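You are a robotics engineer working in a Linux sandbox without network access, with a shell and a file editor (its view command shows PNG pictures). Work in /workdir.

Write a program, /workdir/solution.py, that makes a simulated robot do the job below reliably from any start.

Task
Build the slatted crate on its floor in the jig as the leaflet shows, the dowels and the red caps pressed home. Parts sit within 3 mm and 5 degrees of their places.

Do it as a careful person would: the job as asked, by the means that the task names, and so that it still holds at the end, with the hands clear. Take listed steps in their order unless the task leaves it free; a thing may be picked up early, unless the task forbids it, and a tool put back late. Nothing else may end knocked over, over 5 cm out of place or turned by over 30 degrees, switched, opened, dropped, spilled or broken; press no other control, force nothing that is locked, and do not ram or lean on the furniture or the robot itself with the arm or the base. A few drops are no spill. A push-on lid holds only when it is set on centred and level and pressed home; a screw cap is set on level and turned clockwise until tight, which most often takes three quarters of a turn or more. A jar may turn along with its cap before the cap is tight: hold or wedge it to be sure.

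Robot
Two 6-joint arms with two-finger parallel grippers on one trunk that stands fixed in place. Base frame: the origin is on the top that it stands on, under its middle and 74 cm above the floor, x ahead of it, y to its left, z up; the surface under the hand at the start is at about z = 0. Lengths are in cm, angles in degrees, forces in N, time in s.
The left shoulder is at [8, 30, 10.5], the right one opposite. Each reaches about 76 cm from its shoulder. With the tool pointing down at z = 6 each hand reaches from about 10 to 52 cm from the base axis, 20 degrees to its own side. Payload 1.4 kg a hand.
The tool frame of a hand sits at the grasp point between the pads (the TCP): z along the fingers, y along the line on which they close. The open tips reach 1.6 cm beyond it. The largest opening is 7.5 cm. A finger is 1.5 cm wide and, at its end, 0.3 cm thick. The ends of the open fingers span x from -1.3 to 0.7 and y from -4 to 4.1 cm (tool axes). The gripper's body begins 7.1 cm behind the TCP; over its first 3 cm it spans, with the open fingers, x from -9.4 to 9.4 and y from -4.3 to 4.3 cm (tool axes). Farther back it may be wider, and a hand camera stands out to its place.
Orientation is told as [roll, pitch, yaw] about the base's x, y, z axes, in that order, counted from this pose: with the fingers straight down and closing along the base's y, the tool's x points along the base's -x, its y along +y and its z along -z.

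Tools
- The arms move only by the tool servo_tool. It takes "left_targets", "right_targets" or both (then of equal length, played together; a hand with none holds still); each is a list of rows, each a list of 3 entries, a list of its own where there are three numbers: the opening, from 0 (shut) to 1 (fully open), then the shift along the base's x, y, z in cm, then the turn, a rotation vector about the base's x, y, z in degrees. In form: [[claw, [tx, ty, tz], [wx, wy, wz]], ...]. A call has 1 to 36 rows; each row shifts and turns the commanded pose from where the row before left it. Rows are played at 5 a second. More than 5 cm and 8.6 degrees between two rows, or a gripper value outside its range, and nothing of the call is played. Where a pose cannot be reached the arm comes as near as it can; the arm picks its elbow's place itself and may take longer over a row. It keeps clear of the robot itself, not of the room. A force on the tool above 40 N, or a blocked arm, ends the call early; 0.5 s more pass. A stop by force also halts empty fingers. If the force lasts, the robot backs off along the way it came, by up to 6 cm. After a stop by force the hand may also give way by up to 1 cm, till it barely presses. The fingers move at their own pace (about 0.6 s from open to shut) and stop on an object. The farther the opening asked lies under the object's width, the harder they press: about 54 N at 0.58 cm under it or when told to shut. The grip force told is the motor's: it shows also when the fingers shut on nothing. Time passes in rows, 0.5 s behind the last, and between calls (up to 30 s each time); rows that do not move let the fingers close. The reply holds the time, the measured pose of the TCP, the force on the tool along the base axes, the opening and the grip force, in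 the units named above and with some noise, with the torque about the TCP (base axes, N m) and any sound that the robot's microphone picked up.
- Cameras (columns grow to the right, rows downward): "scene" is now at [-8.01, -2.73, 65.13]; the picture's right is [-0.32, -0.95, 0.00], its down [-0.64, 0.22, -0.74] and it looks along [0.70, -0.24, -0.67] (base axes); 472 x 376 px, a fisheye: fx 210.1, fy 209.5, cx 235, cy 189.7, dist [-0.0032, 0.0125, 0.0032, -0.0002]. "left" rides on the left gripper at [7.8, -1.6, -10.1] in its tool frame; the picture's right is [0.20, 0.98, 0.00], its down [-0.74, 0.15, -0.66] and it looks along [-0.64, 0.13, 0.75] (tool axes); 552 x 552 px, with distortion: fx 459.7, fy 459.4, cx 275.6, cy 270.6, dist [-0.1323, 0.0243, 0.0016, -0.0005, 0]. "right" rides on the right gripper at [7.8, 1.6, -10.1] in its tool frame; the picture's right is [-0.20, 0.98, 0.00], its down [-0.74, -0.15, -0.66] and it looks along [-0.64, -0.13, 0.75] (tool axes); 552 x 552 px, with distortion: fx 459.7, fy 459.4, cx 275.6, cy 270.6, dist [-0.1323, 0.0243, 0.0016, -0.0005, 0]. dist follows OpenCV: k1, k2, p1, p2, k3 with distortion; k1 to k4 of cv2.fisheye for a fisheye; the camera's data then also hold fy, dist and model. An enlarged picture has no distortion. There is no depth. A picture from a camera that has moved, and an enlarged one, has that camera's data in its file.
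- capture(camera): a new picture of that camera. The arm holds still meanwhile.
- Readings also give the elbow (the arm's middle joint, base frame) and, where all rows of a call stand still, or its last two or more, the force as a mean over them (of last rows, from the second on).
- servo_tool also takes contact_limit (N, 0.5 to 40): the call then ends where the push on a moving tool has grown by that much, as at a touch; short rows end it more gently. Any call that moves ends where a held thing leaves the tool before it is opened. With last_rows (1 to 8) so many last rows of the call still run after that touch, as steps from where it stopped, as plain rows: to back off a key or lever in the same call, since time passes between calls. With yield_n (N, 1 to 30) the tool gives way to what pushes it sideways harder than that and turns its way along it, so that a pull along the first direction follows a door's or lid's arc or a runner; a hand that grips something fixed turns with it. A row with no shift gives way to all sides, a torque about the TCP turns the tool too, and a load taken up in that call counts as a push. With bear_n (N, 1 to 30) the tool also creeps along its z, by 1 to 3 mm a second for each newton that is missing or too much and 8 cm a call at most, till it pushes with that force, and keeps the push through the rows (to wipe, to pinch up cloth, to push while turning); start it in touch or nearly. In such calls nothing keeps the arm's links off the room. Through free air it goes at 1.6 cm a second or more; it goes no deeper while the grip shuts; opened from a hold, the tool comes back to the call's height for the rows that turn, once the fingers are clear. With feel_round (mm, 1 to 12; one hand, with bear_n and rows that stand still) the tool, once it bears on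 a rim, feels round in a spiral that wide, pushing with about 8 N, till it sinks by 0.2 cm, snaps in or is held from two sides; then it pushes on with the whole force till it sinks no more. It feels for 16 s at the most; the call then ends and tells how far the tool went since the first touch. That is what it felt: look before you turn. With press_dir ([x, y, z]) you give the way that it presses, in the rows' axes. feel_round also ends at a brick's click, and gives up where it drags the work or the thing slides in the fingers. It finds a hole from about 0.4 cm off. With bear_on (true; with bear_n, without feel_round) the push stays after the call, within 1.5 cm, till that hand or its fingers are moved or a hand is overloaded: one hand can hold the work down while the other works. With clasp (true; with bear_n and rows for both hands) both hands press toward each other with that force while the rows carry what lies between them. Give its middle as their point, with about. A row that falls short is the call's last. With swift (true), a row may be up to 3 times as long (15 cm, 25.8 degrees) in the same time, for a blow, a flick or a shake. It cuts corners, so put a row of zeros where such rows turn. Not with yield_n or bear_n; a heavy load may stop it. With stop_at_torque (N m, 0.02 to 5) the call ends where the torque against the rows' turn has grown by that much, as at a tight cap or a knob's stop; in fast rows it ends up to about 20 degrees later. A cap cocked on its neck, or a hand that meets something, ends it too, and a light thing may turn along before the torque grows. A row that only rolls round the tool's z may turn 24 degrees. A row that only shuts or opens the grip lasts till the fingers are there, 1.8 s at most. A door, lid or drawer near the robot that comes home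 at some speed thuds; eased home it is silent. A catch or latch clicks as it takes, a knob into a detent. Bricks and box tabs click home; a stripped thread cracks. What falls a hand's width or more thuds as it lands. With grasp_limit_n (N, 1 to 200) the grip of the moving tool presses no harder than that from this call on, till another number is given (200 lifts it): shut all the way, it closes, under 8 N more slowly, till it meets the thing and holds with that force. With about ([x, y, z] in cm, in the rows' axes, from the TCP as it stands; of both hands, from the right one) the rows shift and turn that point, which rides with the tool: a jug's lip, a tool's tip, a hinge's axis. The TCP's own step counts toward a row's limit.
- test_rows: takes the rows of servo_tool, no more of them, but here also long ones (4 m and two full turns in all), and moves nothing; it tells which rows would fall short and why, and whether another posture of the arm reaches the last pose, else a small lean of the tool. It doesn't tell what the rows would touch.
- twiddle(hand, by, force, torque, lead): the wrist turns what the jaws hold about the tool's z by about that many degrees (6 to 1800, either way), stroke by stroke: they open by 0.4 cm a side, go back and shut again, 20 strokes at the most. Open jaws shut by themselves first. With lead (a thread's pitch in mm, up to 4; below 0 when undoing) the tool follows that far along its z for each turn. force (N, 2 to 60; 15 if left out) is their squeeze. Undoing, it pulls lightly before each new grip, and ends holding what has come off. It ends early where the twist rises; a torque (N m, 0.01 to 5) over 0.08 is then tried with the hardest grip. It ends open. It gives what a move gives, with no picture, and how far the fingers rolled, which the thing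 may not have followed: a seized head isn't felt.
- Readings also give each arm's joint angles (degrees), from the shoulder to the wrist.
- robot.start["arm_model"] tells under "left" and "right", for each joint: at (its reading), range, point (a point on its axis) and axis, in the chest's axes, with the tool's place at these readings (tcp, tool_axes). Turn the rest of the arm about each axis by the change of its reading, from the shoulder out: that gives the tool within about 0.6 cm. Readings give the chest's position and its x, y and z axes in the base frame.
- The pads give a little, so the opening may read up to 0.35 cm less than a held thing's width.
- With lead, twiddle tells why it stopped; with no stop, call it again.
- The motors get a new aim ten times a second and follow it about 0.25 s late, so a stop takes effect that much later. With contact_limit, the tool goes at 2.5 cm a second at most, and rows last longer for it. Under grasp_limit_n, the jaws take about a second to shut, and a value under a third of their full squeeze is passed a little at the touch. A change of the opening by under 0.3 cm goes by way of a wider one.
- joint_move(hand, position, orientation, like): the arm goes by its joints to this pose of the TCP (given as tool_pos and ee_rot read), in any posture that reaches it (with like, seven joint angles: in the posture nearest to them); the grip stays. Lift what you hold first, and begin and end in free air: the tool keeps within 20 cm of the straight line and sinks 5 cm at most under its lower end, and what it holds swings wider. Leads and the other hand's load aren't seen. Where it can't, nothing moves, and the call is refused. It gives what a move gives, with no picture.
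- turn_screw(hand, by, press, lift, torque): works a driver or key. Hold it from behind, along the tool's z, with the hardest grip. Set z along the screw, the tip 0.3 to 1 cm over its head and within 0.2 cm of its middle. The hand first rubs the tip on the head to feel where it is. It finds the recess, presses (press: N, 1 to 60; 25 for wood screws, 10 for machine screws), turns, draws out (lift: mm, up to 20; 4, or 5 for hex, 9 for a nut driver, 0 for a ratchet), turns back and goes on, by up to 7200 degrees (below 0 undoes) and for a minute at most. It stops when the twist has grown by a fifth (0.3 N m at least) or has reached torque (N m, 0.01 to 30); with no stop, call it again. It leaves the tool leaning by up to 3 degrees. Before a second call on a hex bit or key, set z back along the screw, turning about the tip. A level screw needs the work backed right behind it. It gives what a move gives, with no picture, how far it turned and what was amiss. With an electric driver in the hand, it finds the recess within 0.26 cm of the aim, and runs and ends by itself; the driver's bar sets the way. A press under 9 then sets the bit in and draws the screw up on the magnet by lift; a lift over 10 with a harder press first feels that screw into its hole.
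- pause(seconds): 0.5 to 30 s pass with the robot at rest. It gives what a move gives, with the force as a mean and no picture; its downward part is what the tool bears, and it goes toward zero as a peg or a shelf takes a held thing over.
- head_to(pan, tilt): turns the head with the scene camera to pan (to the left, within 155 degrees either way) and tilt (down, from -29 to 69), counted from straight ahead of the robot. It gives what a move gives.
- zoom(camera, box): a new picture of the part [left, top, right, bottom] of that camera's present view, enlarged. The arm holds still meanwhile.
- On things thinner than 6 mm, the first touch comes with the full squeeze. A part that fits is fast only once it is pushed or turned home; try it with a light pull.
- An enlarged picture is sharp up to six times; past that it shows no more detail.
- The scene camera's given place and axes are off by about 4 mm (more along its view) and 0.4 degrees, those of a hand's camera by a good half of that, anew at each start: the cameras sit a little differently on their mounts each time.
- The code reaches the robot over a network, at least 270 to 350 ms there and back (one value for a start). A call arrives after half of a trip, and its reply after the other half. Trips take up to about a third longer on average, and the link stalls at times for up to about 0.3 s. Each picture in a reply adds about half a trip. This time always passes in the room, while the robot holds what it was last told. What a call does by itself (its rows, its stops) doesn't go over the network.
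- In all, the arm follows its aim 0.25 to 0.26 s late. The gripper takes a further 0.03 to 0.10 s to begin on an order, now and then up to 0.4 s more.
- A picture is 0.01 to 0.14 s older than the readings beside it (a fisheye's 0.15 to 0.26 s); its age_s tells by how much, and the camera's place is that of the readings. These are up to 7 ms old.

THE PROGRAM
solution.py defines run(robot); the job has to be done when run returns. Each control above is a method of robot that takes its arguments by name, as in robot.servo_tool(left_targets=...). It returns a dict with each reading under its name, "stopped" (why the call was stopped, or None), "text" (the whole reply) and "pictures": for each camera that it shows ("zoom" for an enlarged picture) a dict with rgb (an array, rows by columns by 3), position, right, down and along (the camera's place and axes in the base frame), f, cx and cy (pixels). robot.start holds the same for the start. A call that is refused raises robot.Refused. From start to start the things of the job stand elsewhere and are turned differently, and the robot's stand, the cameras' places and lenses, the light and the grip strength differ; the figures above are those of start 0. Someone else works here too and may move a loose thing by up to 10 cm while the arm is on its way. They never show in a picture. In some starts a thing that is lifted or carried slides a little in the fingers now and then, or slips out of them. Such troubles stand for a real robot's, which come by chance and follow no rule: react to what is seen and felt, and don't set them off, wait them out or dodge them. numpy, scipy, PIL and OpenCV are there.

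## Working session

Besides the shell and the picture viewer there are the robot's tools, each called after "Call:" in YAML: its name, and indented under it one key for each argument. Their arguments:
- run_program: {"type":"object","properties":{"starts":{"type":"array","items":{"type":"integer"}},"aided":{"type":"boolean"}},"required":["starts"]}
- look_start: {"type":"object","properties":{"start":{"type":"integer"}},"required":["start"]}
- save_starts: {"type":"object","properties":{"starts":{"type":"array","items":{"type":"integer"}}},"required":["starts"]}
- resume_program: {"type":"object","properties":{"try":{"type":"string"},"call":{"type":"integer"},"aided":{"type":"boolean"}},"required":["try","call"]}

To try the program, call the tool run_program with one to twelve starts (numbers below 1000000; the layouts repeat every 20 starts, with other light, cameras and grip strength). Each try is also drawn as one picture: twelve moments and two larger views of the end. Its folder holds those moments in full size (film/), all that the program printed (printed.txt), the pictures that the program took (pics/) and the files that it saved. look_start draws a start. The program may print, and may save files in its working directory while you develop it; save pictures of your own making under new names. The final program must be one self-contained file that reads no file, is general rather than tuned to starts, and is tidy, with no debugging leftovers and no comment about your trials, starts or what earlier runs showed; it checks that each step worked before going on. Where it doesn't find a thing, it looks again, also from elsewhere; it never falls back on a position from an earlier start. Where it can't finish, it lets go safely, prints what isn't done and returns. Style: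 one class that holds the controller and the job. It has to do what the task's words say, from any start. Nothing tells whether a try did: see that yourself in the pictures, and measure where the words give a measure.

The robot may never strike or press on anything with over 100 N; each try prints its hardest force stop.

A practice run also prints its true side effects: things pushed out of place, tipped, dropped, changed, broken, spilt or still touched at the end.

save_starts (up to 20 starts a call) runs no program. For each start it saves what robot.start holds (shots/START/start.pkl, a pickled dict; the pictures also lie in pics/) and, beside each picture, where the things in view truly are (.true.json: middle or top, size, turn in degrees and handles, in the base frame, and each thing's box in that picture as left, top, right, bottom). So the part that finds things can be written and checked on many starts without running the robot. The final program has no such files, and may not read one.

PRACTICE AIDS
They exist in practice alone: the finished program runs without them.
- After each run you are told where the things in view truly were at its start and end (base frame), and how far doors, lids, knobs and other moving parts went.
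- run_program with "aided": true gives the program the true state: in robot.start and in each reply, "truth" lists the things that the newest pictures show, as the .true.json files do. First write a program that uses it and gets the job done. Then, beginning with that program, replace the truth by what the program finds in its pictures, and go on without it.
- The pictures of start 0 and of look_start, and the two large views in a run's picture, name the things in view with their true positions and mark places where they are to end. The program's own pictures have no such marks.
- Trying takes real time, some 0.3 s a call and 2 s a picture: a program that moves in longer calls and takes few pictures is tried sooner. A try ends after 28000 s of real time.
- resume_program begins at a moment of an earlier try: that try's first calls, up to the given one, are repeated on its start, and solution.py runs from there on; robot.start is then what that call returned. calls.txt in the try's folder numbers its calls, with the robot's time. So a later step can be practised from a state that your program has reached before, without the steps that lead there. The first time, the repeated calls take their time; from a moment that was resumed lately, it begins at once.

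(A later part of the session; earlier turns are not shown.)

```bash
cd /workdir; cat src/o_mend* src/n_handle*
```

```text
    # ------------------------------------------------------------ mending what went wrong

    def free_hands(self):
        """Takes both hands clear of the work. A part that is started in its place stays there; another stays held."""
        for arm in self.arms.values():
            thing = arm.load
            if thing and thing.fitted:
                self.leave(arm)
            elif thing and arm.gap < arm.width - 0.5:
                print(f"A {thing.shape.label} slipped from the {arm.hand} hand.")
                self.attach(thing, None, self.where(thing), 0, 0)
                arm.load, thing.missed, thing.sockets = None, LOST, {}
            elif thing:
                arm.doubts += 1
                self.raise_load(arm)
                continue
            if arm.opening == 0:
                self.set_fingers(arm, arm.gap + 1.0)
            if self.room(arm, self.true_joints(arm), arm.gap, self.obstacles()) < 0.9:
                self.withdraw(arm)

    def raise_load(self, arm):
        """Lifts the load straight up until it is clear of everything."""
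        balls, path = self.obstacles(), [self.true_joints(arm)]
        while self.room(arm, path[-1], arm.gap, balls, arm.load) < 0.7 and len(path) < 32:
            q = joints_for(arm, shifted(self.where(arm), 0.4 * len(path) * EZ))
            if q is None:
                break
            path.append(eased(arm, q))
        self.follow(arm, path, learn=0)
        sockets, arm.load.sockets = arm.load.sockets, {}
        self.disturb(sockets.values(), 1.5 * DEG)

    def plan_drag(self, arm, bar, end):
        """The cost and the tool's track for drawing a bar toward an arm with the shut fingertips in one hole."""
        hole, balls = carry(self.where(bar), (end * bar.shape.reach, 0, SLAT_THICK / 2 - 0.3)), self.obstacles(bar)
        taken = KDTree(np.r_[balls[balls[:, 2] < 4, :2], self.unsafe[:, :2]])
        outward, options = heading(hole - FOOT[arm.hand]), []
        for aside, length, pitch in itertools.product(range(-45, 46, 15), (10, 7, 5), (10, 20, 30, 36, 41, 45, 48)):
            way = -length * hinge(2, outward + aside * DEG)[:3, 0]
            swept = np.linspace(hole + np.outer(np.linspace(0.3, 1.2, 8), way), self.where(bar)[:3, 3] + way / 3, 5)
            room = taken.query(swept[..., :2])[0].min()
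            T = aimed(ORIGIN, outward, pitch * DEG)
            T = shifted(T, hole - carry(T, (0.65, 0, 1.65)))
            track = [shifted(T, shift) for shift in (1.8 * EZ, ORIGIN, way / 2, way, way + 3 * EZ)]
            shoved = max(0.0, -end * unit(way) @ self.where(bar)[:3, 0])
            options.append((abs(aside) / 40 + pitch / 30 - length / 4 + 3 * shoved + max(0.0, 3.5 - room), track))
        for cost, track in sorted(options, key=lambda entry: entry[0]):
            if all(self.posture(arm, T, [0.0], balls) is not None for T in track):
                return cost, track
        return np.inf, None

    def drag_nearer(self, parts):
        """Draws a bar that no grasp reaches over the table, after which it has to be looked for."""
        bars = [part for part in parts if part.shape.reach and not is_fallen(part.shape, self.where(part))]
        plans = [(*self.plan_drag(arm, bar, end), arm, bar)
                 for bar, arm, end in itertools.product(bars, self.arms.values(), (1, -1))]
        _, track, arm, bar = min(plans, key=lambda plan: plan[0], default=[None] * 4)
        if track is not None:
            self.say("drag", arm.hand, track[1][:3, 3], track[-2][:3, 3], joints_for(arm, track[1]) / DEG)  #DEV
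            self.make_way(arm, [joints_for(arm, T) for T in track])
            self.travel(arm, joints_for(arm, track[0]), 0.0)
            change = self.check_lying(arm, bar, self.where(bar))
            bar.missed = LOST
            for T in track[1:]:
                self.glide(arm, change @ T, 0.5, learn=0)

    def find_lost(self, place):
        """Looks once for each part that isn't where it was, and again for one that this place can't do without."""
        for thing in [thing for thing in self.things if thing.missed >= LOST]:
            self.lost.append(Record(kind=thing.shape.name, last=self.where(thing), searches=0))
            if thing.fitted:
                self.unassign(thing)
            self.forget(thing)
        for lost in self.lost:
            if not lost.searches or lost.kind == place.kind and not (place.part or self.loose(place.kind)):
                lost.searches += 1
                if self.locate(lost.kind, lost.last, 12 + 6 * min(lost.searches, 4)):
                    self.lost = [other for other in self.lost if other is not lost]
        for part in self.loose(place.kind):
            if not (place.part or part.parent) and self.is_started(place, part):
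                self.attach(part, self.floor, self.where(part), 0.1, DEG)
                self.assign(place, part)

    def is_in_the_way(self, part):
        """Whether a loose part reaches over the crate's floor."""
        points = carry(inverse(self.floor.T) @ self.where(part), part.shape.balls[:, :3])
        return (np.abs(points[:, :2]) < (8.5, 12.5)).all(1).any()

    def locate(self, kind, last, spread):
        """Finds a part again near its last known pose, however it lies now, by pictures from several sides."""
        centre, clutter = last[:3, 3] * [1, 1, 0], self.clutter
        covered = KDTree(np.r_[self.unsafe[:, :2], clutter[:, :2]])
        self.clutter = np.r_[clutter, balls_at(centre + lattice((-20, -20, 3), (20, 20, 3), 4), 2.8)]
        try:
            for arm in self.arms.values():
                self.park(arm)
            views = [self.study(self.scene_view(centre, spread + 8))]
            guesses = self.guess_poses(kind, centre, spread, views, covered)
            for attempt in range(6):
                aim = guesses[attempt // 2 % len(guesses)][0][:3, 3] if guesses and attempt % 3 != 1 else centre
                arms = [arm for arm in self.nearest_arms(aim) if not arm.load]
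                arm = arms[attempt // 3 % len(arms)]
                self.park(self.arms[OTHER[arm.hand]])
                area = aim * [1, 1, 0] + lattice((-10, -10, 2), (10, 10, 2), 5)
                if self.post(arm, area, (26, 33, 42), (40, 55, 70), heading(aim - views[-1].T[:3, 3]) + attempt / 3):
                    views.append(self.study(self.hand_view(arm)))
                    guesses = self.guess_poses(kind, centre, spread, views, covered)
                    if self.enter_best(kind, sum(guesses, [last]), views):
                        return True
            return False
        finally:
            self.clutter = clutter

    def guess_poses(self, kind, centre, spread, views, covered):
        """Sets of poses in which a part would explain holes, or patches of its colour, that nothing known explains."""
        shape, solids, chart = SHAPES[kind], self.solids(0.2), new_chart()
        for view in views:
            add_to_chart(chart, view, [solids])
        flat = [[T] for name, T in chart_bars(chart) + chart_caps(chart)
                if name == kind and size(T[:3, 3] - centre) < spread and covered.query(T[:2, 3])[0] > 0.7]
        low = centre + (-spread - 8, -spread - 8, 0.5)
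        points = low + 0.5 * np.stack(np.mgrid[:4 * spread + 32, :4 * spread + 32, :28], -1)
        from_furniture = KDTree(self.furniture[:, :2]).query(points[:, :, 0, :2])[0][..., None]
        in_reach = points[..., 2] < np.maximum(4.2, 22 - 1.5 * from_furniture)
        votes = np.full(in_reach.shape, -2.0 * len(views))
        votes[in_reach] = sum(colour_votes(view, shape.colour, points[in_reach], solids, covered) for view in views)
        votes -= points[..., 2] / 30
        return flat[:2] + [poses_along(shape, low + 0.5 * middle, axis) for middle, axis in likely_axes(votes, shape)]

    def enter_best(self, kind, guesses, views):
        """Enters a part at the guess whose outline fits best in the newest hand picture and the scene's."""
        shape, trials = SHAPES[kind], []
        for T in guesses:
            with self.supposing():
                thing = self.new_thing(kind, T, 0.4, (9 * DEG, 2.5 * DEG, 2.5 * DEG) if shape.reach else 4 * DEG)
                fits = [self.sight(view, thing, 0.4) for view in (views[-1], views[0])]
            if fits[0] and fits[1] is not False and (fits[1] or len(views) > 2):
                trials.append((sum((fit.hits - 0.45).sum() for fit in fits if fit), thing.T))
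        for worth, T in sorted(trials, key=lambda trial: -trial[0]):
            gap = clearance(self.solids(0.0), carry_balls(T, shape.balls))
            self.say("  located", kind, worth, T[:3, 3], T[:3, 0], T[:3, 2], gap)  #DEV
            sunk = carry(T, shape.hull)[:, 2].min() < -0.33
            if worth > 3 and not sunk and (-1.05 < gap < 1.0 or kind == "dowel" and gap < 0 and abs(T[2, 2]) > 0.99):
                thing = self.new_thing(kind, tidied(shape, T), 0.15, DEG)
                self.sight(views[-1], thing)
                self.sight(views[0], thing)
                return True
        return False

    # ------------------------------------------------------------ picking up and putting down
    # A goal lists the tracks that would do for a part, each with its cost. A track is a list of the part's poses.

    def way_out(self, arm, T, moves, gap, balls):
        """The first of these moves (inward, up, tilt) that takes the tool clear from a pose; the pose it ends in."""
        inward = unit((FOOT[arm.hand] - T[:3, 3]) * [1, 1, 0])
        for margin, (back, up, tilt) in itertools.product((1.1, 0.3), moves):
            end = pose(turn(np.cross(EZ, inward) * tilt * DEG) @ T[:3, :3], T[:3, 3] + back * inward + up * EZ)
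            if self.posture(arm, end, [gap], balls, margin) is not None and all(
                    self.posture(arm, U, [gap], balls, 0.15) is not None for U in straight(T, end, 1.2)[:-1]):
                return end
        return None

    def plan_pick(self, arm, thing, hold, scene, limit):
        """The cheapest way, under a limit, for an arm to get this hold on a thing where it lies; or None."""
        shape, lying, options = thing.shape, self.where(thing), []
        for cost, T in grasps(shape, lying, hold, scene.leans):
            q = self.posture(arm, T, [], None)
            if q is not None:
                options.append((cost + strain(arm, q) / 2 + self.dislike(arm, q), T, q))
        width = width_in(shape, hold)
        racked = shape.name == "dowel" and not is_fallen(shape, lying)
        lifts = [(0, RACK_TOP + 0.8 - lying[2, 3], 0)] if racked else APPROACHES
        for cost, T, q in sorted(options, key=lambda entry: entry[0]):
            if cost >= limit or self.room(arm, q, width, scene.others) < 0.25:
                continue
            skew, roll = np.abs(T[:3, 1] @ lying[:3, :3])[::2] * bool(shape.reach)
            for gap in [7.0] if skew > 0.1 else [3.6] if 0.07 < roll < 0.5 else max(width, 2.4) + np.array([2, 1.2]):
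                if self.room(arm, q, gap, scene.all) >= 0.25:
                    above = self.way_out(arm, T, APPROACHES, gap, scene.all)
                    lift = None if above is None else self.way_out(arm, T, lifts, width, scene.others)
                    if lift is not None and all(self.allows(arm, U, gap, scene.spare) for U in (T, above, lift)):
                        return Record(cost=cost, arm=arm, thing=thing, gap=gap, above=above, lift=lift, grasp=T)
        return None

    def dislike(self, arm, q):
        """The cost of a posture that is like those in which the arm has had a setback."""
        return sum(2.0 for other in arm.shunned if size(q - other) < 14 * DEG)

    def plan_place(self, arm, shape, hold, goal, balls, margin=1.0):
        """The goal's best track for an arm with this hold, with its cost; or None."""
        options, width = [], width_in(shape, hold)
        for cost, track in goal:
            postures = list(itertools.takewhile(lambda q: q is not None and joint_room(arm, q) > 3 * DEG * margin,
                                                (joints_for(arm, T @ hold) for T in track)))
            if len(postures) == len(track):
                cramp = max(0.0, 8 - elbow_room((track @ hold)[:, :3, 3]).min()) / 2
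                options.append((cost + cramp + max(strain(arm, q) + self.dislike(arm, q) for q in postures),
                                track, postures))
        for cost, track, postures in sorted(options, key=lambda entry: entry[0]):
            if all(self.room(arm, q, width + extra, balls) > 0.3 * margin for q in postures for extra in (0, 1)):
                return cost, track
        return None

    def plan_fetch(self, things, goal=None, last_resort=False):
        """The cheapest pick of one of these things; with a goal, one whose hold also serves there."""
        best, least = None, np.inf
        leans, spare = (ALL_LEANS, 0.0) if last_resort else (SLIGHT_LEANS if goal else STEEP_LEANS, 0.7)
        for thing in things:
            scene = Record(all=self.obstacles(), others=self.obstacles(thing), leans=leans, spare=spare)
            for (cost, hold), arm in itertools.product(holds(thing.shape, self.where(thing)), self.arms.values()):
                if size(self.where(thing)[:3, 3] - FOOT[arm.hand]) > 76 or cost >= least:
                    continue
                place = self.plan_place(arm, thing.shape, hold, goal, scene.others) if goal else (0.0,)
                if place is not None and cost + place[0] < least:
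                    pick = self.plan_pick(arm, thing, hold, scene, least - cost - place[0])
                    if pick is not None:
                        pick.cost += cost + place[0]
                        best, least = pick, pick.cost
        return best

    def loosen_lying(self, thing, shift, angle):
        """Admits that a thing may have leant over where it is stuck in, or slid on what it lies on."""
        R = self.where(thing)[:3, :3]
        propped = np.abs(R[2]).max() < math.cos(2 * DEG)
        if thing.parent is not None:
            self.loosen(thing, (shift / 5, shift / 5, 0), (angle, angle, 0))
        else:
            self.loosen(thing, shift * (EX + EY + propped * EZ), angle * (EZ + propped * (EX + EY)), axes=R.T)

    def check_lying(self, arm, thing, planned, *others):
        """Sees that a thing is still about where a pick was planned; returns the change of its pose."""
        view = self.hand_view(arm)
        self.study(view, thing, *others)
        self.loosen_lying(thing, 0.15, DEG)
        seen = self.sight(view, thing, 0.35)
        if not seen:
            self.loosen_lying(thing, 0.6, 3 * DEG)
            seen = self.sight(view, thing, 0.4) or self.sight(self.scene_view(planned[:3, 3], 15), thing, 0.4)
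        if not seen and not thing.fitted:
            thing.missed = LOST
            raise RuntimeError(f"the {thing.shape.label} isn't where it was")
        if size((self.where(thing) - planned)[:3, 3]) > 1.0 or size((self.where(thing) - planned)[:3, 0]) > 0.1:
            raise RuntimeError(f"the {thing.shape.label} has moved")
        return self.where(thing) @ inverse(planned)

    def pick(self, plan):
        """Looks at the thing on the way down and grips it; lifts a loose one and sees how it lies in the fingers."""
        arm, thing = plan.arm, plan.thing
        planned = self.where(thing)
        self.attempt = arm, joints_for(arm, plan.grasp)
        self.make_way(arm, [joints_for(arm, T) for T in (plan.above, plan.grasp, plan.lift)])
        if not all(self.allows(arm, T, plan.gap) for T in (plan.grasp, plan.above, plan.lift)):
            raise RuntimeError("the robot's own body is in the way")
        self.travel(arm, joints_for(arm, plan.above), plan.gap)
        change = self.check_lying(arm, thing, planned)
        self.glide(arm, change @ straight(plan.grasp, plan.above, 0.5)[5])
        change = self.check_lying(arm, thing, planned, *self.things)
        self.glide(arm, change @ plan.grasp)
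        self.settle(arm, EZ, carry(change @ plan.grasp, EZ), 0.07 if thing.parent else 0.12)
        self.grip(arm, thing)
        if not thing.fitted:
            if self.is_in_the_way(thing):
                self.raise_load(arm)
            else:
                self.glide(arm, change @ plan.lift, 0.8)
            self.check_load(arm)
        return arm

    def grip(self, arm, thing):
        """Shuts the fingers on a thing, which centres it between the pads and squares it, but for a bar's roll."""
        shape = thing.shape
        arm.width = width_in(shape, inverse(self.where(thing)) @ self.where(arm))
        self.set_fingers(arm, 0.0)
        if abs(arm.gap + 0.12 - arm.width) > 0.3:
            self.set_fingers(arm, 0.0)
        if abs(arm.gap + 0.12 - arm.width) > 0.3:
            thing.missed = LOST
            raise RuntimeError(f"the fingers didn't close on the {shape.label}")
        tool = self.where(arm)
        T = inverse(tool) @ self.where(thing)
        across = unit(EY - T[:3, 2] * T[1, 2])
        if shape.reach or abs(T[1, 2]) > 0.7:
            across = max((*T[:3, 1:3].T, *-T[:3, 1:3].T), key=lambda axis: axis[1])
        axis = np.cross(across, EY)
        pivot = EZ + across * ((carry(T, middle_of(shape)) - EZ) @ across)
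        swing = unit(axis) * math.asin(size(axis))
        roll = swing @ T[:3, 0] if shape.reach else 0.0
        R = turn(swing - 0.6 * roll * T[:3, 0])
        self.attach(thing, arm, tool @ pose(R, pivot * [1, 0, 1] - R @ pivot) @ T, 0.03 + abs(roll) / 3, 0.7 * DEG)
        self.loosen(thing, 0, 0.35 * roll * EX)
        arm.load, arm.doubts, thing.missed = thing, 2 * (abs(roll) > 9 * DEG), 0
        self.loosen_load(arm, 0.12, 1.5 * DEG)

    def loosen_load(self, arm, shift, angle, skew=0.07):
        """A held thing can slide along the pads and turn about the line between them; askew, it turns any way."""
        T = arm.load.T
        skew += 4 * min(abs(T[1, 2]), size(T[1, :2]))
        self.loosen(arm.load, (shift, 0.003, shift), (angle * skew, angle, angle * skew),
                    axes=T[:3, :3].T, pivot=carry(inverse(T), 0.7 * EZ))

    def check_load(self, arm):
        """Makes sure that the hand still has its load and finds its pose in the fingers; returns the picture."""
        thing = arm.load
        if arm.gap < arm.width - 0.5:
            raise RuntimeError(f"the {thing.shape.label} slipped out of the fingers")
        view = self.hand_view(arm)
        self.loosen_load(arm, 0.03, 0.4 * DEG)
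        if self.sight(view, thing, 0.33) is False:
            self.find_in_hand(arm, self.outside_views(arm) + [view])
        return view

    def outside_views(self, arm):
        """Pictures of a hand's load and what is under it, by the other hand if it is out and by the scene camera."""
        other, point, work = self.arms[OTHER[arm.hand]], self.where(arm.load)[:3, 3], self.on_floor(5 * EZ)
        views = [] if self.is_parked(other) else [self.hand_view(other)]
        return views + [self.scene_view(point + (work - point) / max(3, size(work - point) / 5), 15)]

    def find_in_hand(self, arm, views):
        """Finds by these pictures how a load lies that may have slid or turned far in the fingers."""
        thing = arm.load

        def suppose(angle):
            if angle is not None:
                thing.T = hinge(1, angle * DEG, EZ) @ shifted(thing.T, -EZ)
                self.loosen(thing, 0.06, (0.3 + 4 * EX * bool(thing.shape.reach)) * DEG, anew=True)
                self.loosen_load(arm, 0.5, 3 * DEG, 0.5)

        weights = {None: 1.2, **{angle: 1 - abs(angle) / 300 for angle in range(-54, 55, 6)}}
        if not self.adopt_likeliest(thing, views, suppose, weights):
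            raise RuntimeError(f"the {thing.shape.label} lies askew in the fingers")

    def carry_to(self, arm, track):
        """Takes the load to the start of a track, with the other arm out of the way of all of it."""
        postures = [joints_for(arm, T @ inverse(arm.load.T)) for T in track]
        self.attempt = arm, postures[0]
        self.make_way(arm, postures)
        self.travel(arm, postures[0])

    def release(self, arm, parent, T, shift, angle):
        """Opens the fingers a little, and draws them out if one is under the load. That is then expected at T."""
        thing, arm.load, tool = arm.load, None, self.where(arm)
        self.attach(thing, parent, T, shift, angle)
        self.set_fingers(arm, arm.width + 1.0)
        if abs(tool[2, 1]) > 0.4:
            self.glide(arm, shifted(tool, -3.8 * tool[:3, 2]), 0.5, learn=0)

    def withdraw(self, arm):
        """Opens the fingers as far as there is room and takes the hand straight out from the work."""
        balls, q, T = self.obstacles(), self.true_joints(arm), self.where(arm)
        gap = max((arm.opening, 3.8, 4.6), key=lambda gap: round(self.room(arm, q, gap, balls), 1) + gap / 100)
        if gap > arm.opening + 0.3:
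            self.set_fingers(arm, gap)
        out = self.way_out(arm, T, APPROACHES, arm.opening, balls)
        if out is None:
            out = tool_pose(arm, q + DETOURS[0])
        self.make_way(arm, [joints_for(arm, out)])
        self.glide(arm, out, 1.2, learn=0)

    def fetch(self, kind, goal):
        """Gets a part of this kind in hand, held so that it can go to the goal, by way of the table if need be."""
        for _ in range(5):
            arm = next((arm for arm in self.arms.values() if arm.load), None)
            if arm is None:
                parts = self.loose(kind)
                parts = [part for part in parts if self.is_in_the_way(part)] or parts
                plan = self.plan_fetch(parts, goal) or self.plan_fetch(parts)
                plan = plan or self.plan_fetch(parts, last_resort=True)
                if plan is None:
                    self.drag_nearer(parts)
                    raise RuntimeError(f"no {SHAPES[kind].label} was within reach")
                arm = self.pick(plan)
            wanted, hold = arm.load.shape.name == kind, inverse(arm.load.T)
            if wanted and arm.doubts < 2 and self.plan_place(arm, SHAPES[kind], hold, goal, self.obstacles(), 0.4):
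                return arm
            self.set_down(arm, goal if wanted else None)
        raise RuntimeError(f"no hold on the {SHAPES[kind].label} serves")

    def bare_spots(self, shape):
        """Places and headings on the bare table at which a part can lie with room round it."""
        balls, half = self.obstacles(), np.ptp(shape.hull, axis=0).max() / 2 - 1.2
        taken = KDTree(np.r_[balls[balls[:, 2] < 8, :2], self.unsafe[:, :2]])
        line, spots, found = np.outer(np.linspace(-half, half, 9), EX), lattice((9, -66, 0), (54, 66, 0), 3.0), []
        spots = spots[np.minimum(*(size(spots - foot) for foot in FOOT.values())) > 19]
        for yaw in np.arange(0, 180, 22.5 if half > 1 else 180) * DEG:
            room = taken.query((spots[:, None] + carry(hinge(2, yaw), line))[..., :2])[0].min(1)
            found += [(max(0.0, 5.5 - r), hinge(2, yaw, p)) for p, r in zip(spots, room) if r > 3.4]
        return found

    def plan_set_down(self, arm, goal):
        """A pose in which to let go of the load, and the one it will lie in, fit to be picked for the goal."""
        thing, shape, balls = arm.load, arm.load.shape, self.obstacles()
        taker = self.nearest_arms(goal[0][1][-1][:3, 3])[0] if goal else arm
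        held, best, tried = thing.T, None, 0
        tipped = letting_go(shape, inverse(held))

        def rank(entry):
            mine, theirs = (entry[1][:3, 3] - FOOT[one.hand] for one in (arm, taker))
            radial = abs(unit(theirs) @ entry[1][:3, 0])
            return 3 * entry[0] + abs(size(theirs) - 34) + abs(size(mine) - 36) / 2 - 6 * radial

        for _, spot in sorted(self.bare_spots(shape), key=rank):
            poses = [T @ tipped for T in alike(SHAPES["cap" if shape.name == "cap" else "long"], spot)]
            place = self.plan_place(arm, shape, inverse(held), [(0.0, descent(T, 4.5, 0.3)) for T in poses], balls)
            if place is None:
                continue
            T = shifted(place[1][-1], -0.3 * EZ)
            middle = carry(T, middle_of(shape)) * [1, 1, 0]
            lying = T if is_fallen(shape, tipped) else upright(T, middle - shape.hull[:, 2].min() * EZ)
            thing.parent, thing.T, arm.load = None, lying, None
            try:
                plan = goal and self.plan_fetch([thing], goal)
            finally:
                thing.parent, thing.T, arm.load = arm, held, thing
            cost, tried = plan.cost if plan else 99, tried + 1
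            best = (cost, T, lying) if best is None or cost < best[0] else best
            if goal is None or best[0] < 2 + tried / 3 or tried > 30:
                break
        if best is None:
            raise RuntimeError(f"there is no room to put the {shape.label} down")
        return best[1:]

    def set_down(self, arm, goal=None):
        """Lays the load on the table. One that is held sideways is tipped so that it falls upright."""
        thing = arm.load
        spot, lying = self.plan_set_down(arm, goal)
        self.carry_to(arm, descent(spot, 4.5, 0.3))
        self.study(self.check_load(arm), thing)
        self.glide(arm, shifted(spot, 0.08 * EZ) @ inverse(thing.T), 0.8, learn=0)
        self.release(arm, None, lying, 0.01, 0.002)
        self.loosen_lying(thing, *((1.0, 8 * DEG) if spot[2, 2] < 0.99 else (0.3, 2 * DEG)))
        self.withdraw(arm)
        self.study(self.hand_view(arm))

    def set_down_loads(self):
        for arm in self.arms.values():
            if arm.load:
                self.set_down(arm)

    def strokes(self, shape, cap):
        """The goal of a slat that is to push a cap away from an arm's foot, to where there is room to grip it."""
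        start, balls, goal = self.where(cap)[:3, 3] * [1, 1, 0], self.obstacles(cap), []
        balls = balls[size(balls[:, :3] - start) < 45]
        taken = KDTree(np.r_[balls[balls[:, 2] < 8, :2], self.unsafe[:, :2]])
        for way in circle(24):
            path = start + np.outer(np.arange(1, 18), way)
            room = taken.query(path[:, :2])[0]
            passable = np.logical_and.accumulate(room > min(2.2, taken.query(start[:2])[0] - 0.05))
            costs = np.arange(len(path)) / 8 + (5 - room).clip(0) + (3.5 - elbow_room(path)).clip(0)
            costs[~passable | (room < 2.7) | (elbow_room(path) < 0.4)] = np.inf
            for side, (tilt, overhang) in itertools.product((1, -1), RAKES) if costs.min() < np.inf else ():
                track = stroke(shape, start, path[costs.argmin()], side, tilt * DEG, overhang)
                gap = min(clearance(placed(shape.solid, T), balls) for T in track[:2] + straight(track[1], track[-2]))
                if gap > 0.4:
                    cost = costs.min() + (tilt / 18) ** 2 + 2 * max(0.0, 1.5 - gap) + 1.5 / overhang
                    goal += [(cost, [T @ hinge(2, spin) for T in track]) for spin in (0, math.pi)]
        return sorted(goal, key=lambda entry: entry[0])[:120]

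    def plan_rake(self):
        """A cap that lies too close to an arm's foot, the strokes that free it, and the pick of a slat for them."""
        for cap, kind in itertools.product(self.loose("cap"), ("long", "green", "short")):
            if elbow_room(self.where(cap)[:3, 3]) < 0 and self.loose(kind):
                goal = self.strokes(SHAPES[kind], cap)
                plan = goal and self.plan_fetch(self.loose(kind), goal)
                if plan:
                    return cap, goal, plan
        return None

    def rake(self, cap, goal, plan):
        """Pushes a cap with the side of a slat, lays the slat down, and sees where the cap has got to."""
        arm = self.pick(plan)
        slat, start = arm.load, self.where(cap)
        balls = self.obstacles()
        places = filter(None, (self.plan_place(arm, slat.shape, inverse(slat.T), [way], balls, 0.4) for way in goal))
        for cost, track in sorted(places, key=lambda place: place[0]):
            if all(self.allows(arm, T @ inverse(slat.T), arm.width, 0.3) for T in track[:3]):
                break
        else:
            raise RuntimeError(f"the {slat.shape.label} is held badly for pushing a cap")
        self.say("  rake", cost, start[:3, 3], track[1][:3, 3], track[-2][:3, 3], track[1][:3, 0] * 10)  #DEV
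        self.carry_to(arm, track)
        self.loosen_load(arm, 0.1, DEG)
        self.study(self.check_load(arm), slat)
        self.study(self.scene_view(track[1][:3, 3], 18))
        cap.missed = LOST
        for T in (track[1], track[-2], track[-1]):
            self.glide(arm, T @ inverse(slat.T), 0.5)
        push = (track[-2] - track[1])[:3, 3]
        self.attach(cap, None, shifted(start, push - 0.9 * unit(push)), 0.01, 0.002)
        self.loosen_lying(cap, 0.8, 0.0)
        arm.shunned.append(self.attempt[1])
        self.set_down(arm)
        if self.post(arm, cap.T[:3, 3] + lattice((-2, -2, 1), (2, 2, 1), 2), (18, 24, 32), (45, 60, 75)):
            self.study(self.hand_view(arm))

    def rake_out(self):
        """Gets the caps away from the arms' feet while there is a slat to do it with."""
        for _ in range(6):
            self.set_down_loads()
            self.find_lost(self.todo[-1])
            work = self.plan_rake()
            if work is None:
                return
            self.rake(*work)
```

```bash
cd /workdir; cat src/p_job* src/z_dev*
```

```text
    # ------------------------------------------------------------ fitting the parts
    # A place takes one kind of part at its sockets. The part meets the work at the level `mouth` and ends at `level`.

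    def on_floor(self, point):
        return carry(self.floor.T, point)

    def mouth(self, socket):
        """Where the next part meets the work at a socket: at the top of its dowel, if it has one."""
        if socket in self.dowels:
            return carry(self.where(self.dowels[socket]), DOWEL_LENGTH * EZ)
        return self.on_floor(SOCKETS[socket])

    def seat(self, place, part=None):
        """The pose in which a part ends in a place; of those that are alike, the one nearest to how it is turned."""
        shape, T = SHAPES[place.kind], self.where(part)
        points = self.on_floor(SOCKETS[place.sockets] + place.level * EZ)
        if shape.reach:
            return bar_pose(shape, *points, math.copysign(1, (points[0] - points[1]) @ T[:3, 0]))
        return upright(T, points[0])

    def off_seat(self, place, part):
        """How far each corner of a part is from where it is to end."""
        return carry(self.where(part) - self.seat(place, part), part.shape.hull)

    def is_started(self, place, part):
        """Whether a part is past the mouths of a place."""
        return (np.abs(self.off_seat(place, part)).max(0) < (0.8, 0.8, place.mouth - place.level - 0.2)).all()

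    def sockets_by_end(self, place, part):
        along = carry(inverse(self.where(part)), self.on_floor(SOCKETS[place.sockets]))[:, 0]
        return dict(zip(np.copysign(1, along), place.sockets))

    def assign(self, place, part):
        place.part, part.place, part.fitted = part, place, True
        if place.kind == "dowel":
            self.dowels[place.sockets[0]] = part
        else:
            part.sockets = self.sockets_by_end(place, part)

    def unassign(self, part):
        self.attach(part, None, self.where(part), 0.1, DEG)
        self.dowels = {socket: dowel for socket, dowel in self.dowels.items() if dowel is not part}
        part.place.part, part.fitted, part.sockets = None, False, {}

    def disturb(self, sockets, lean):
        """After a touch the floor may have shifted, and the dowels, these most, lean otherwise with all on them."""
        self.loosen(self.floor, (0.03, 0.03, 0), (0, 0, 0.15 * DEG))
        for socket, dowel in self.dowels.items():
            if dowel.parent is self.floor:
                self.loosen(dowel, 0, (EX + EY) * (lean if socket in sockets else lean / 2))
        for part in self.things:
            if part.sockets and part.parent is self.floor:
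                self.loosen(part, (0.3, 0.3, 0), (0, 0, 2 * DEG))
            for end, socket in part.sockets.items():
                self.tie(part, end * part.shape.reach * EX, self.dowels[socket])

    def watch(self, arm):
        """Sees the load and the work under it with every camera that is in place."""
        load = arm.load
        if load.sockets:
            self.disturb(load.sockets.values(), 0.8 * DEG)
        own = self.study(self.check_load(arm), load)
        views = self.outside_views(arm)
        seen = [self.sight(self.study(view, load), load, 0.35) for view in views]
        self.say("    v load", [fit and round(fit.support, 2) for fit in seen])  #DEV
        if best_support(seen) < 0.5:
            self.find_in_hand(arm, views + [own])

    def bring(self, arm, goal, points):
        """Carries the load to a pose over its goal, which it returns; the other hand comes to watch these points."""
        track = self.plan_place(arm, arm.load.shape, inverse(arm.load.T), goal, self.obstacles(), 0.4)[1]
        self.study(self.scene_view(self.on_floor(6 * EZ), 16))
        self.carry_to(arm, track)
        around = (points[:, None] + lattice((-1.2, -1.2, -2.5), (1.2, 1.2, 2.5), 2.5)).reshape(-1, 3)
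        self.post(self.arms[OTHER[arm.hand]], around, (24, 30, 37, 46), (12, 22, 34), heading(points.mean(0) + 9 * EX))
        self.loosen_load(arm, 0.1, DEG)
        self.watch(arm)
        return track[0]

    def line_up(self, arm, wanted, point):
        """Steers and watches in turn until the load has the pose wanted(), with most care for one point of it."""
        load, slant = arm.load, (0.9 if arm.load.shape.reach > 8 else 1.3) * DEG
        for attempt in range(6):
            step = as_step(inverse(self.where(load)) @ wanted())
            if size(step[:3]) > 0.6 or size(step[3:]) > slant:
                self.glide(arm, wanted() @ inverse(load.T), 0.5)
            self.settle(arm, carry(load.T, point), carry(wanted(), point))
            self.say("  settled", (carry(self.where(load), point) - carry(wanted(), point)) * 10)  #DEV
            self.watch(arm)
            miss = carry(self.where(load), point) - carry(wanted(), point)
            tilt = turn_vector((inverse(self.where(load)) @ wanted())[:3, :3])
            self.say("  line_up", miss * 10, tilt / DEG)  #DEV
            if max(size(miss * [1, 1, 0.4]) / 0.15, size(tilt) / (1.3 * slant)) < 1 + attempt / 6:
                self.settle(arm, carry(load.T, point), carry(wanted(), point), 0.055)
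                return
        raise RuntimeError(f"the {load.shape.label} won't line up")

    def feed(self, arm, point, target):
        """Feeds a point of the load down to a target just below; True if nothing held it back."""
        grasped, aim = carry(arm.load.T, point), target
        for _ in range(3):
            self.nudge(arm, grasped, aim, 0)
            behind = (carry(self.where(arm), grasped) - target)[2]
            self.say("  feed", (carry(self.where(arm), grasped) - target) * 10, self.reading[arm.hand + "_wrist_force"])  #DEV
            if behind < 0.15 or self.reading[arm.hand + "_wrist_force"][2] > 9:
                break
            aim = aim - min(behind, 0.2) * EZ
        return behind < 0.22

    def insert(self, arm, socket, point, posed):
        """Gets a point of the load past the mouth at a socket; posed(p) is the load's pose with that point at p."""
        load = arm.load
        for aside in ASIDES:
            self.line_up(arm, lambda: posed(self.mouth(socket) + aside + HOVER * EZ), point)
            free = self.feed(arm, point, self.mouth(socket) + aside - BITE * EZ)
            self.disturb([socket], 0.5 * DEG)
            self.loosen_load(arm, 0.04, 1.5 * DEG)
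            if load.sockets or not free:
                self.watch(arm)
            else:
                self.study(self.check_load(arm), load)
            if free and self.has_entered(load, point, socket):
                return
            here = carry(self.where(load), point)
            self.nudge(arm, carry(load.T, point), np.r_[here[:2], self.mouth(socket)[2] + HOVER + 0.1], 0)
            self.disturb([socket], DEG)
            self.loosen_load(arm, 0.1, 2 * DEG)
            self.watch(arm)
        raise RuntimeError(f"the {load.shape.label} won't go in")

    def has_entered(self, part, point, socket):
        miss = carry(self.where(part), point) - self.mouth(socket)
        self.say("  entered", socket, miss * 10)  #DEV
        return miss[2] < -0.21 and size(miss[:2]) < 0.6

    def thread(self, arm, place, roll):
        """Gets the tops of two dowels into the holes of the held bar, one end after the other."""
        bar, sockets = arm.load, self.sockets_by_end(place, arm.load)

        def hole(end):
            return np.array([end * bar.shape.reach, 0, -SLAT_THICK / 2])

        def tilted(end, p, rise):
            return bar_pose(bar.shape, p, self.mouth(sockets[-end]) + rise * EZ, end, roll)

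        def ease(end):
            q = joints_for(arm, tilted(end, self.mouth(sockets[end]) + HOVER * EZ, RAISED) @ inverse(bar.T))
            return -9 if q is None else min(joint_room(arm, q), 6 * DEG) - carry(bar.T, hole(end))[0] * 1e-4

        first = max(sockets, key=ease)
        for end, rise in ((first, RAISED), (-first, -BITE - 0.1)):
            self.insert(arm, sockets[end], hole(end), lambda p: tilted(end, p, rise))
            bar.sockets[end] = sockets[end]
        if not self.has_entered(bar, hole(first), sockets[first]):
            raise RuntimeError(f"the {bar.shape.label} came off its first dowel")

    def deliver(self, place):
        """Fetches a part and gets it started in its place; returns the arm that holds it.

        The holes' play lets a bar be started a little rolled, where the wrist is near its stop.
        """
        shape, depth = SHAPES[place.kind], place.mouth - place.level
        rolls = (0, -2.5, 2.5, -4.5, 4.5, -6.5, 6.5) if shape.reach else (0,)
        goal = [((roll / 2.7) ** 2, descent(T @ hinge(0, roll * DEG), depth + 1.2, max(depth - 2, 0.15)))
                for T in alike(shape, self.seat(place)) for roll in rolls]
        arm = self.fetch(place.kind, goal)
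        T = self.bring(arm, goal, self.on_floor(SOCKETS[place.sockets] + place.mouth * EZ))
        if shape.reach:
            self.thread(arm, place, math.asin(T[2, 1]))
        else:
            self.insert(arm, place.sockets[0], ORIGIN, lambda p: upright(self.where(arm.load), p))
        self.assign(place, arm.load)
        return arm

    def let_down(self, arm):
        """Sets two dowels upright by the bar on them, and lowers it as far as there is room for the hand."""
        bar, balls = arm.load, self.obstacles()
        rise = max(min(self.off_seat(bar.place, bar)[:, 2].mean(), bar.place.mouth - bar.place.level - 1), 0.1)
        seated = self.seat(bar.place, bar) @ inverse(bar.T)
        self.glide(arm, shifted(seated, rise * EZ), 0.3, learn=0)
        while rise > 0.5 and self.posture(arm, shifted(seated, (rise - 0.5) * EZ), (2.4, 3.4), balls, 0.4) is not None:
            rise -= 0.5
        self.glide(arm, shifted(seated, rise * EZ), 0.6, learn=0)
        self.say("  let down", round(rise, 1), (self.where(arm) - shifted(seated, rise * EZ))[:3, 3] * 10, self.reading[arm.hand + "_wrist_force"])  #DEV

    def press(self, arm):
        """Slides the load down, then pushes harder and harder, each joint giving its share, until it snaps in."""
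        way = self.off_seat(arm.load.place, arm.load)[:, 2].mean() - SNAP_TRAVEL - 0.05
        if way > 0.15:
            self.glide(arm, shifted(self.where(arm), -way * EZ), 0.25, learn=0)
        start, links = arm.q, link_poses(arm.told, arm.q)
        lever = levers(arm, links, links[6][:3, 3])
        sinking = joints_for(arm.told, shifted(links[6], -0.1 * EZ)) - start
        rest, lag = start, FRICTION_LAG * np.clip(sinking / (0.1 * DEG), -1, 1)
        for force in (12, 17, 21, 25, 29, 33, 37):
            self.play(arm, [tool_pose(arm.told, rest + lag + force * lever / STIFFNESS)])
            sunk = links[6][2, 3] - tool_pose(arm.told, arm.q)[2, 3]
            rest = start + sinking * sunk / 0.1
            self.say("  press", force, self.snapped, round(way, 2), (tool_pose(arm.told, arm.q) - links[6])[:3, 3] * 10, self.reading[arm.hand + "_wrist_force"])  #DEV
            if self.snapped or sunk > 1.2:
                break
        self.play(arm, [tool_pose(arm.told, rest)])

    def set_upright(self, arm):
        """Swings a dowel about its foot, by itself or by its cap, until it stands upright."""
        part = arm.load
        self.disturb(part.place.sockets, DEG * len(part.sockets))
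        self.loosen_load(arm, 0.15, 2 * DEG)
        self.watch(arm)
        foot = self.on_floor(SOCKETS[part.place.sockets[0]] - DOWEL_DEPTH * EZ)
        grasped = carry(part.T, carry(inverse(part.T), EZ) * EZ)
        stem = carry(self.where(arm), grasped) - foot
        self.say("  upright", stem[:2] * 10)  #DEV
        if size(stem[:2]) > 0.1:
            swing = pose(turn(np.cross(unit(stem), EZ)), foot)
            self.glide(arm, swing @ shifted(self.where(arm), -foot), 0.3, learn=0)
        self.settle(arm, grasped, foot + size(stem) * EZ, 0.07)

    def leave(self, arm):
        """Lets go of a fitted part, which is then expected in its seat, and takes the hand away."""
        part, place = arm.load, arm.load.place
        rise = 0 if self.snapped or part.shape.reach else SNAP_TRAVEL / 2
        parent, T = self.floor, self.seat(place, part)
        if place.kind == "cap":
            parent = self.dowels[place.sockets[0]]
            T = self.where(parent) @ pose(p=(DOWEL_LENGTH - CAP_DEPTH) * EZ)
        self.release(arm, parent, shifted(T, rise * EZ), (0.03, 0.03, 0.02 + rise), 0.002)
        self.withdraw(arm)
        self.disturb(place.sockets, 1.3 * DEG)

    def drive_home(self, arm, regripped=False):
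        """Takes the fitted load to its seat and lets go; a first hold that is too slanted is no good for pressing."""
        if arm.load.shape.reach:
            self.let_down(arm)
        else:
            if regripped or abs(math.asin(-self.where(arm)[2, 0]) - PRESS_PITCH) < 13 * DEG:
                self.press(arm)
            self.set_upright(arm)
        self.leave(arm)

    def regrip(self, part):
        plan = self.plan_fetch([part])
        if plan is None:
            raise RuntimeError(f"the {part.shape.label} can't be reached in its place")
        return self.pick(plan)

    def is_home(self, place):
        """Whether a part that was let go is still there, and was heard to snap in or is seen down in its seat."""
        part = place.part
        views = [self.study(self.scene_view(self.on_floor(6 * EZ), 16), part)]
        views += [self.study(self.hand_view(arm), part) for arm in self.arms.values() if not self.is_parked(arm)]
        seen = [self.sight(view, part, 0.3) for view in views]
        there = any(seen) or False not in seen
        if part.shape.reach and (False in seen or best_support(seen) < 0.5):
            there = self.find_on_dowels(part, views)
        off = self.off_seat(place, part)
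        self.say("  home", [fit and round(fit.support, 2) for fit in seen], off.min(0) * 10, off.max(0) * 10)  #DEV
        if not (self.snapped or there and self.is_started(place, part)):
            self.unassign(part)
            part.missed = 0 if there else LOST
            raise RuntimeError(f"the {part.shape.label} isn't in its place")
        if not self.snapped and off[:, 2].max() > (0.35 if part.shape.reach else 0.2):
            return False
        level = np.array([0.002, 0.002, 1]) if part.shape.reach else 1
        self.pin(part, self.floor, inverse(self.floor.T) @ self.seat(place, part), (9, 9, 0.02), level)
        return True

    def find_on_dowels(self, bar, views):
        """Finds by these pictures how high each end of a bar hangs on its dowel; False if they don't show it."""
        seat, reach = self.seat(bar.place, bar), bar.shape.reach

        def suppose(rises):
            T = shifted(seat, np.mean(rises) * EZ) @ hinge(1, (rises[0] - rises[1]) / (2 * reach))
            self.attach(bar, self.floor, T, 0.2, 1.5 * DEG)
            self.loosen(bar, 0, 4 * DEG * EX)

        pairs = itertools.product(np.arange(0, bar.place.mouth - bar.place.level + 0.7, 0.7), repeat=2)
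        weights = {rises: 1.0 if any(rises) else 1.2 for rises in pairs if np.ptp(rises) < reach / 2.2}
        return self.adopt_likeliest(bar, views, suppose, weights)

    def fit(self, place):
        """Fits a part in its place, or goes on from where a setback left that."""
        self.find_lost(place)
        if place.part is None:
            self.drive_home(self.deliver(place))
        if not self.is_home(place):
            self.drive_home(self.regrip(place.part), regripped=True)
            if not self.is_home(place):
                raise RuntimeError(f"the {place.part.shape.label} won't go home")

    def square_up(self):
        """Sees from two sides that the crate stands upright, and draws it so by its caps if it leans."""
        caps = [part for part in self.things if part.shape.name == "cap"]
        tops = self.on_floor(SOCKETS + DOWEL_TOP * EZ)
        for tolerance in (0.15, 0.16, 0.18, 0.2, 0.22, 0.25):
            for arm in self.nearest_arms(tops.mean(0)):
                if self.post(arm, np.r_[tops, self.on_floor(SOCKETS)], (28, 35, 44), (30, 45, 60), 0.0):
                    self.study(self.hand_view(arm))
            self.study(self.scene_view(self.on_floor(6 * EZ), 16))
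            leans = [size(self.off_seat(cap.place, cap).mean(0)[:2]) for cap in caps]
            self.say("  square", *(self.off_seat(cap.place, cap).mean(0) * 10 for cap in caps))  #DEV
            if max(leans) < tolerance:
                return
            arm = self.regrip(caps[np.argmax(leans)])
            self.set_upright(arm)
            self.leave(arm)
        raise RuntimeError("the crate leans")

    # ------------------------------------------------------------ the job

    def persist(self, step, *arguments):
        """Takes a step. After a setback it frees the hands and tries again, shunning the posture that it was in."""
        for arm in self.arms.values():
            arm.shunned = []
        for attempt in range(TRIES):
            try:
                if attempt:
                    self.free_hands()
                return step(*arguments)
            except SETBACKS as setback:
                self.setback(setback)  #DEV
                print(f"Setback: {setback}.")
                if self.attempt:
                    self.attempt[0].shunned.append(self.attempt[1])
                self.attempt = None
                if attempt == TRIES - 1:
                    raise

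    def assemble(self):
        """Follows the leaflet. The dowels farthest from the arm by the rack come first."""
        for dowel in self.loose("dowel")[:1]:
            foot = FOOT[self.nearest_arms(self.where(dowel)[:3, 3])[0].hand]
            self.todo.sort(key=lambda place: (place.kind == "dowel") * -size(self.seat(place)[:3, 3] - foot))
        while self.todo:
            with suppress(*SETBACKS):
                self.persist(self.rake_out)
            self.snapped = False
            self.persist(self.fit, self.todo[0])
            self.todo.pop(0)
        self.persist(self.square_up)

    def stand_back(self):
        """Puts down what a hand still holds, and parks both arms."""
        self.free_hands()
        self.set_down_loads()
        for arm in self.arms.values():
            self.park(arm)

    def build(self):
        try:
            self.survey()
            self.assemble()
            print("The crate is built.")
        except SETBACKS as setback:
            left = [SHAPES[place.kind].label for place in self.todo] or ["setting the crate upright"]
            print(f"Stopped because {setback}. Not done: {', '.join(left)}.")
        try:
            self.persist(self.stand_back)
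        except SETBACKS as setback:
            print(f"Not done: taking the hands clear, because {setback}.")


def run(robot):
    CrateBuilder(robot).build()


import pickle, time, traceback, os, sys
KIND={'long drilled slat':'long','short drilled slat':'short','green slat':'green','crate handle':'handle','corner dowel':'dowel','dowel cap':'cap'}
RESUME=None
STOP_AFTER=99
TIME_CAP=3000
_print=print
def print(*a,**k):
    if not str(a[0]).startswith('Setback'): _print(*a,**k)
class Dev(CrateBuilder):
    def __init__(self,robot,out='log.txt'):
        self.n=0; self.log=[]; self.moves=[]; self.views=[]; self.out=open(out,'w') if isinstance(out,str) else out; self.t0=time.time(); self.truth=None; self.npic=0
        self.log.append((0,'start',{},self.strip(robot.start),None)); self.robot=robot
        if not RESUME: super().__init__(robot)
    def strip(self,r):
        r=dict(r); r['pictures']={c:{k:v for k,v in p.items() if k!='rgb'} for c,p in r.get('pictures',{}).items()}; return r
    def say(self,*a):
        with np.printoptions(precision=1,suppress=True,linewidth=220): print(self.n,*a,file=self.out); self.out.flush()
    def ask(self,control,**kw):
        r=super().ask(control,**kw); self.n+=1; self.log.append((self.n,control,kw,self.strip(r),None)); self.npic+=len(r.get('pictures',{}))
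        if r.get('pictures'): self.truth=r.get('truth')
        if r.get('time_s',0)-self.log[0][3]['time_s']>TIME_CAP: raise KeyboardInterrupt
        extra=[l for l in r['text'].split('\n') if l and not l.startswith(('left_','right_','time_s','chest','head pan','left joints allow','right joints allow','taken')) and 'times; it has' not in l]
        if extra: self.say('   !',extra)
        return r
    def adopt(self,picture,camera):
        v=super().adopt(picture,camera); v.n=self.n; v.truth=self.truth; v.name=camera.parent.hand or 'scene'; self.views.append((self.n,self.npic-1,v.name,v.fits)); return v
    def errors(self,truth):
        o=[]; E={}
        for t in self.things:
            c=carry(self.where(t),(t.shape.hull.min(0)+t.shape.hull.max(0))/2); C=[c-x['centre'] for x in truth or [] if KIND.get(x['name'])==t.shape.name]
            if C and size(min(C,key=size))<2.5: E[id(t)]=(t,min(C,key=size))
        return E
    def study(self,view,*done):
        super().study(view,*done); E=self.errors(view.truth); ix={id(t):i for i,t in enumerate(self.things)}
        self.say('    v',view.n,view.name[0],' '.join(f"{t.shape.name[0]}{ix.get(id(t),'?')}:{f.support*100:.0f}"+(f"/{f.surprise:.0f}" if f.surprise>8 else '')+('' if s else f'X{len(f.marks)}') for t,Y,f,s in view.fits),'|',' '.join(f"{t.shape.name[0]}{ix[id(t)]}{np.round(e*10).astype(int).tolist()}".replace(' ','') for t,e in E.values() if t.parent is not None and (t.parent.hand or not t.shape.reach)))
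        return view
    def snapshot(self):
        d={k:v for k,v in self.__dict__.items() if k not in('robot','out','log','moves','views','t0','n','npic','truth','survey')}
        d['reading']=self.strip(self.reading); d['cache']={}; d['chart']=None; d['album']=[]
        w=self.head.wide_view; self.head.wide_view=Record(**{**w.__dict__,'rgb':np.zeros(w.rgb.shape[:2]+(0,)),'cache':{}})
        S=[t.shape for t in self.things]
        for t in self.things: t.shape=t.shape.name
        s=pickle.dumps(d); self.head.wide_view=w
        for t,x in zip(self.things,S): t.shape=x
        return s
    def restore(self,s):
        d=pickle.loads(s); self.__dict__.update(d)
        for t in self.things: t.shape=SHAPES[t.shape]
        for a in self.arms.values(): a.__dict__.setdefault('doubts',0)
        if self.furniture[0,3]==1.1: self.furniture=np.r_[stand_balls(),self.furniture[186:]]
        self.parked_balls={hand:own_balls(link_poses(arm.told,PARKED)) for hand,arm in self.arms.items()}
        if self.todo and isinstance(self.todo[0],tuple):
            for a in self.arms.values(): a.told.offset=0; a.offset=self.true_joints(a)-a.q; a.__dict__.setdefault('shunned',[]); a.__dict__.setdefault('width',0)
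            self.lost=[]; self.snapped=False; self.attempt=None; P=leaflet(); n=20-len(self.todo); self.todo=P[n:]
            for t in self.things: t.sockets={}; t.place=None
            for p in P[:n]: self.assign(p,min((t for t in self.things if t.shape.name==p.kind),key=lambda t:np.abs(self.off_seat(p,t)).max()))
    def save(self):
        pickle.dump(self.log,open('log.pkl','wb')); pickle.dump(self.moves,open('moves.pkl','wb'))
        pickle.dump([(n,k,c,[(t.shape.name,Y@small(f.step),f.marks[:,:3].astype(np.float32),f.hits.astype(np.float16),s,Y) for t,Y,f,s in F]) for n,k,c,F in self.views],open('views.pkl','wb'))
    def setback(self,e):
        self.say('SETBACK',e,'@',' '.join(x.name for x in traceback.extract_tb(e.__traceback__)[1:] if x.name!='g')); self.checkpoint(); self.save()
    def checkpoint(self):
        open(f'state{self.n}.pkl','wb').write(self.snapshot())
def _wrap(name,fmt=None,cp=False):
    f=getattr(CrateBuilder,name)
    def g(self,*a,**k):
        if cp:
            self.checkpoint()
            if name!='rake' and 20-len(self.todo)>=STOP_AFTER: raise KeyboardInterrupt
        if fmt: self.say(name,*fmt(self,*a))
        t=time.time(); r=f(self,*a,**k)
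        if not fmt and time.time()-t>4: self.say('   slow',name,round(time.time()-t))
        return r
    g.__name__=name; setattr(Dev,name,g)
for _n in ('fit','square_up'): _wrap(_n,lambda s,*a:([(p.kind,p.sockets,round(p.level,1)) for p in a],'=== t',s.reading['time_s'],'real',round(time.time()-s.t0)),True)
_wrap('pick',lambda s,p,*a:(p.arm.hand,p.thing.shape.name,s.where(p.thing)[:3,3],'cost',round(p.cost,1),'gap',p.gap,'at',(inverse(s.where(p.thing))@p.grasp)[:3,3],'pitch/roll',np.degrees(np.arcsin(-p.grasp[2,:2])),'q',np.round(joints_for(p.arm,p.grasp)/DEG)))
for _n in ('set_down','insert'): _wrap(_n,lambda s,a,*r:(a.hand,))
_wrap('rake',lambda s,c,g,p:(len(g),'t',s.reading['time_s']),True)
_wrap('locate',lambda s,k,T,r:(k,T[:3,3]))
for _n in ('route','plan_rake','plan_fetch','viewpoint','guess_poses','enter_best'): _wrap(_n)
def run(robot):
    d=Dev(robot); msg='done'
    try:
        if RESUME:
            import base64,zlib; d.restore(zlib.decompress(base64.b64decode(RESUME))); d.survey=lambda:None; d.build()
        else: d.build()
    except BaseException as e: d.say(traceback.format_exc()); msg='FAIL '+repr(e)
    finally: d.save()
    print(msg,'calls',d.n,'pics',d.npic,'real',round(time.time()-d.t0),'cpu',round(time.process_time()),'left',len(getattr(d,'todo',[])))
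```

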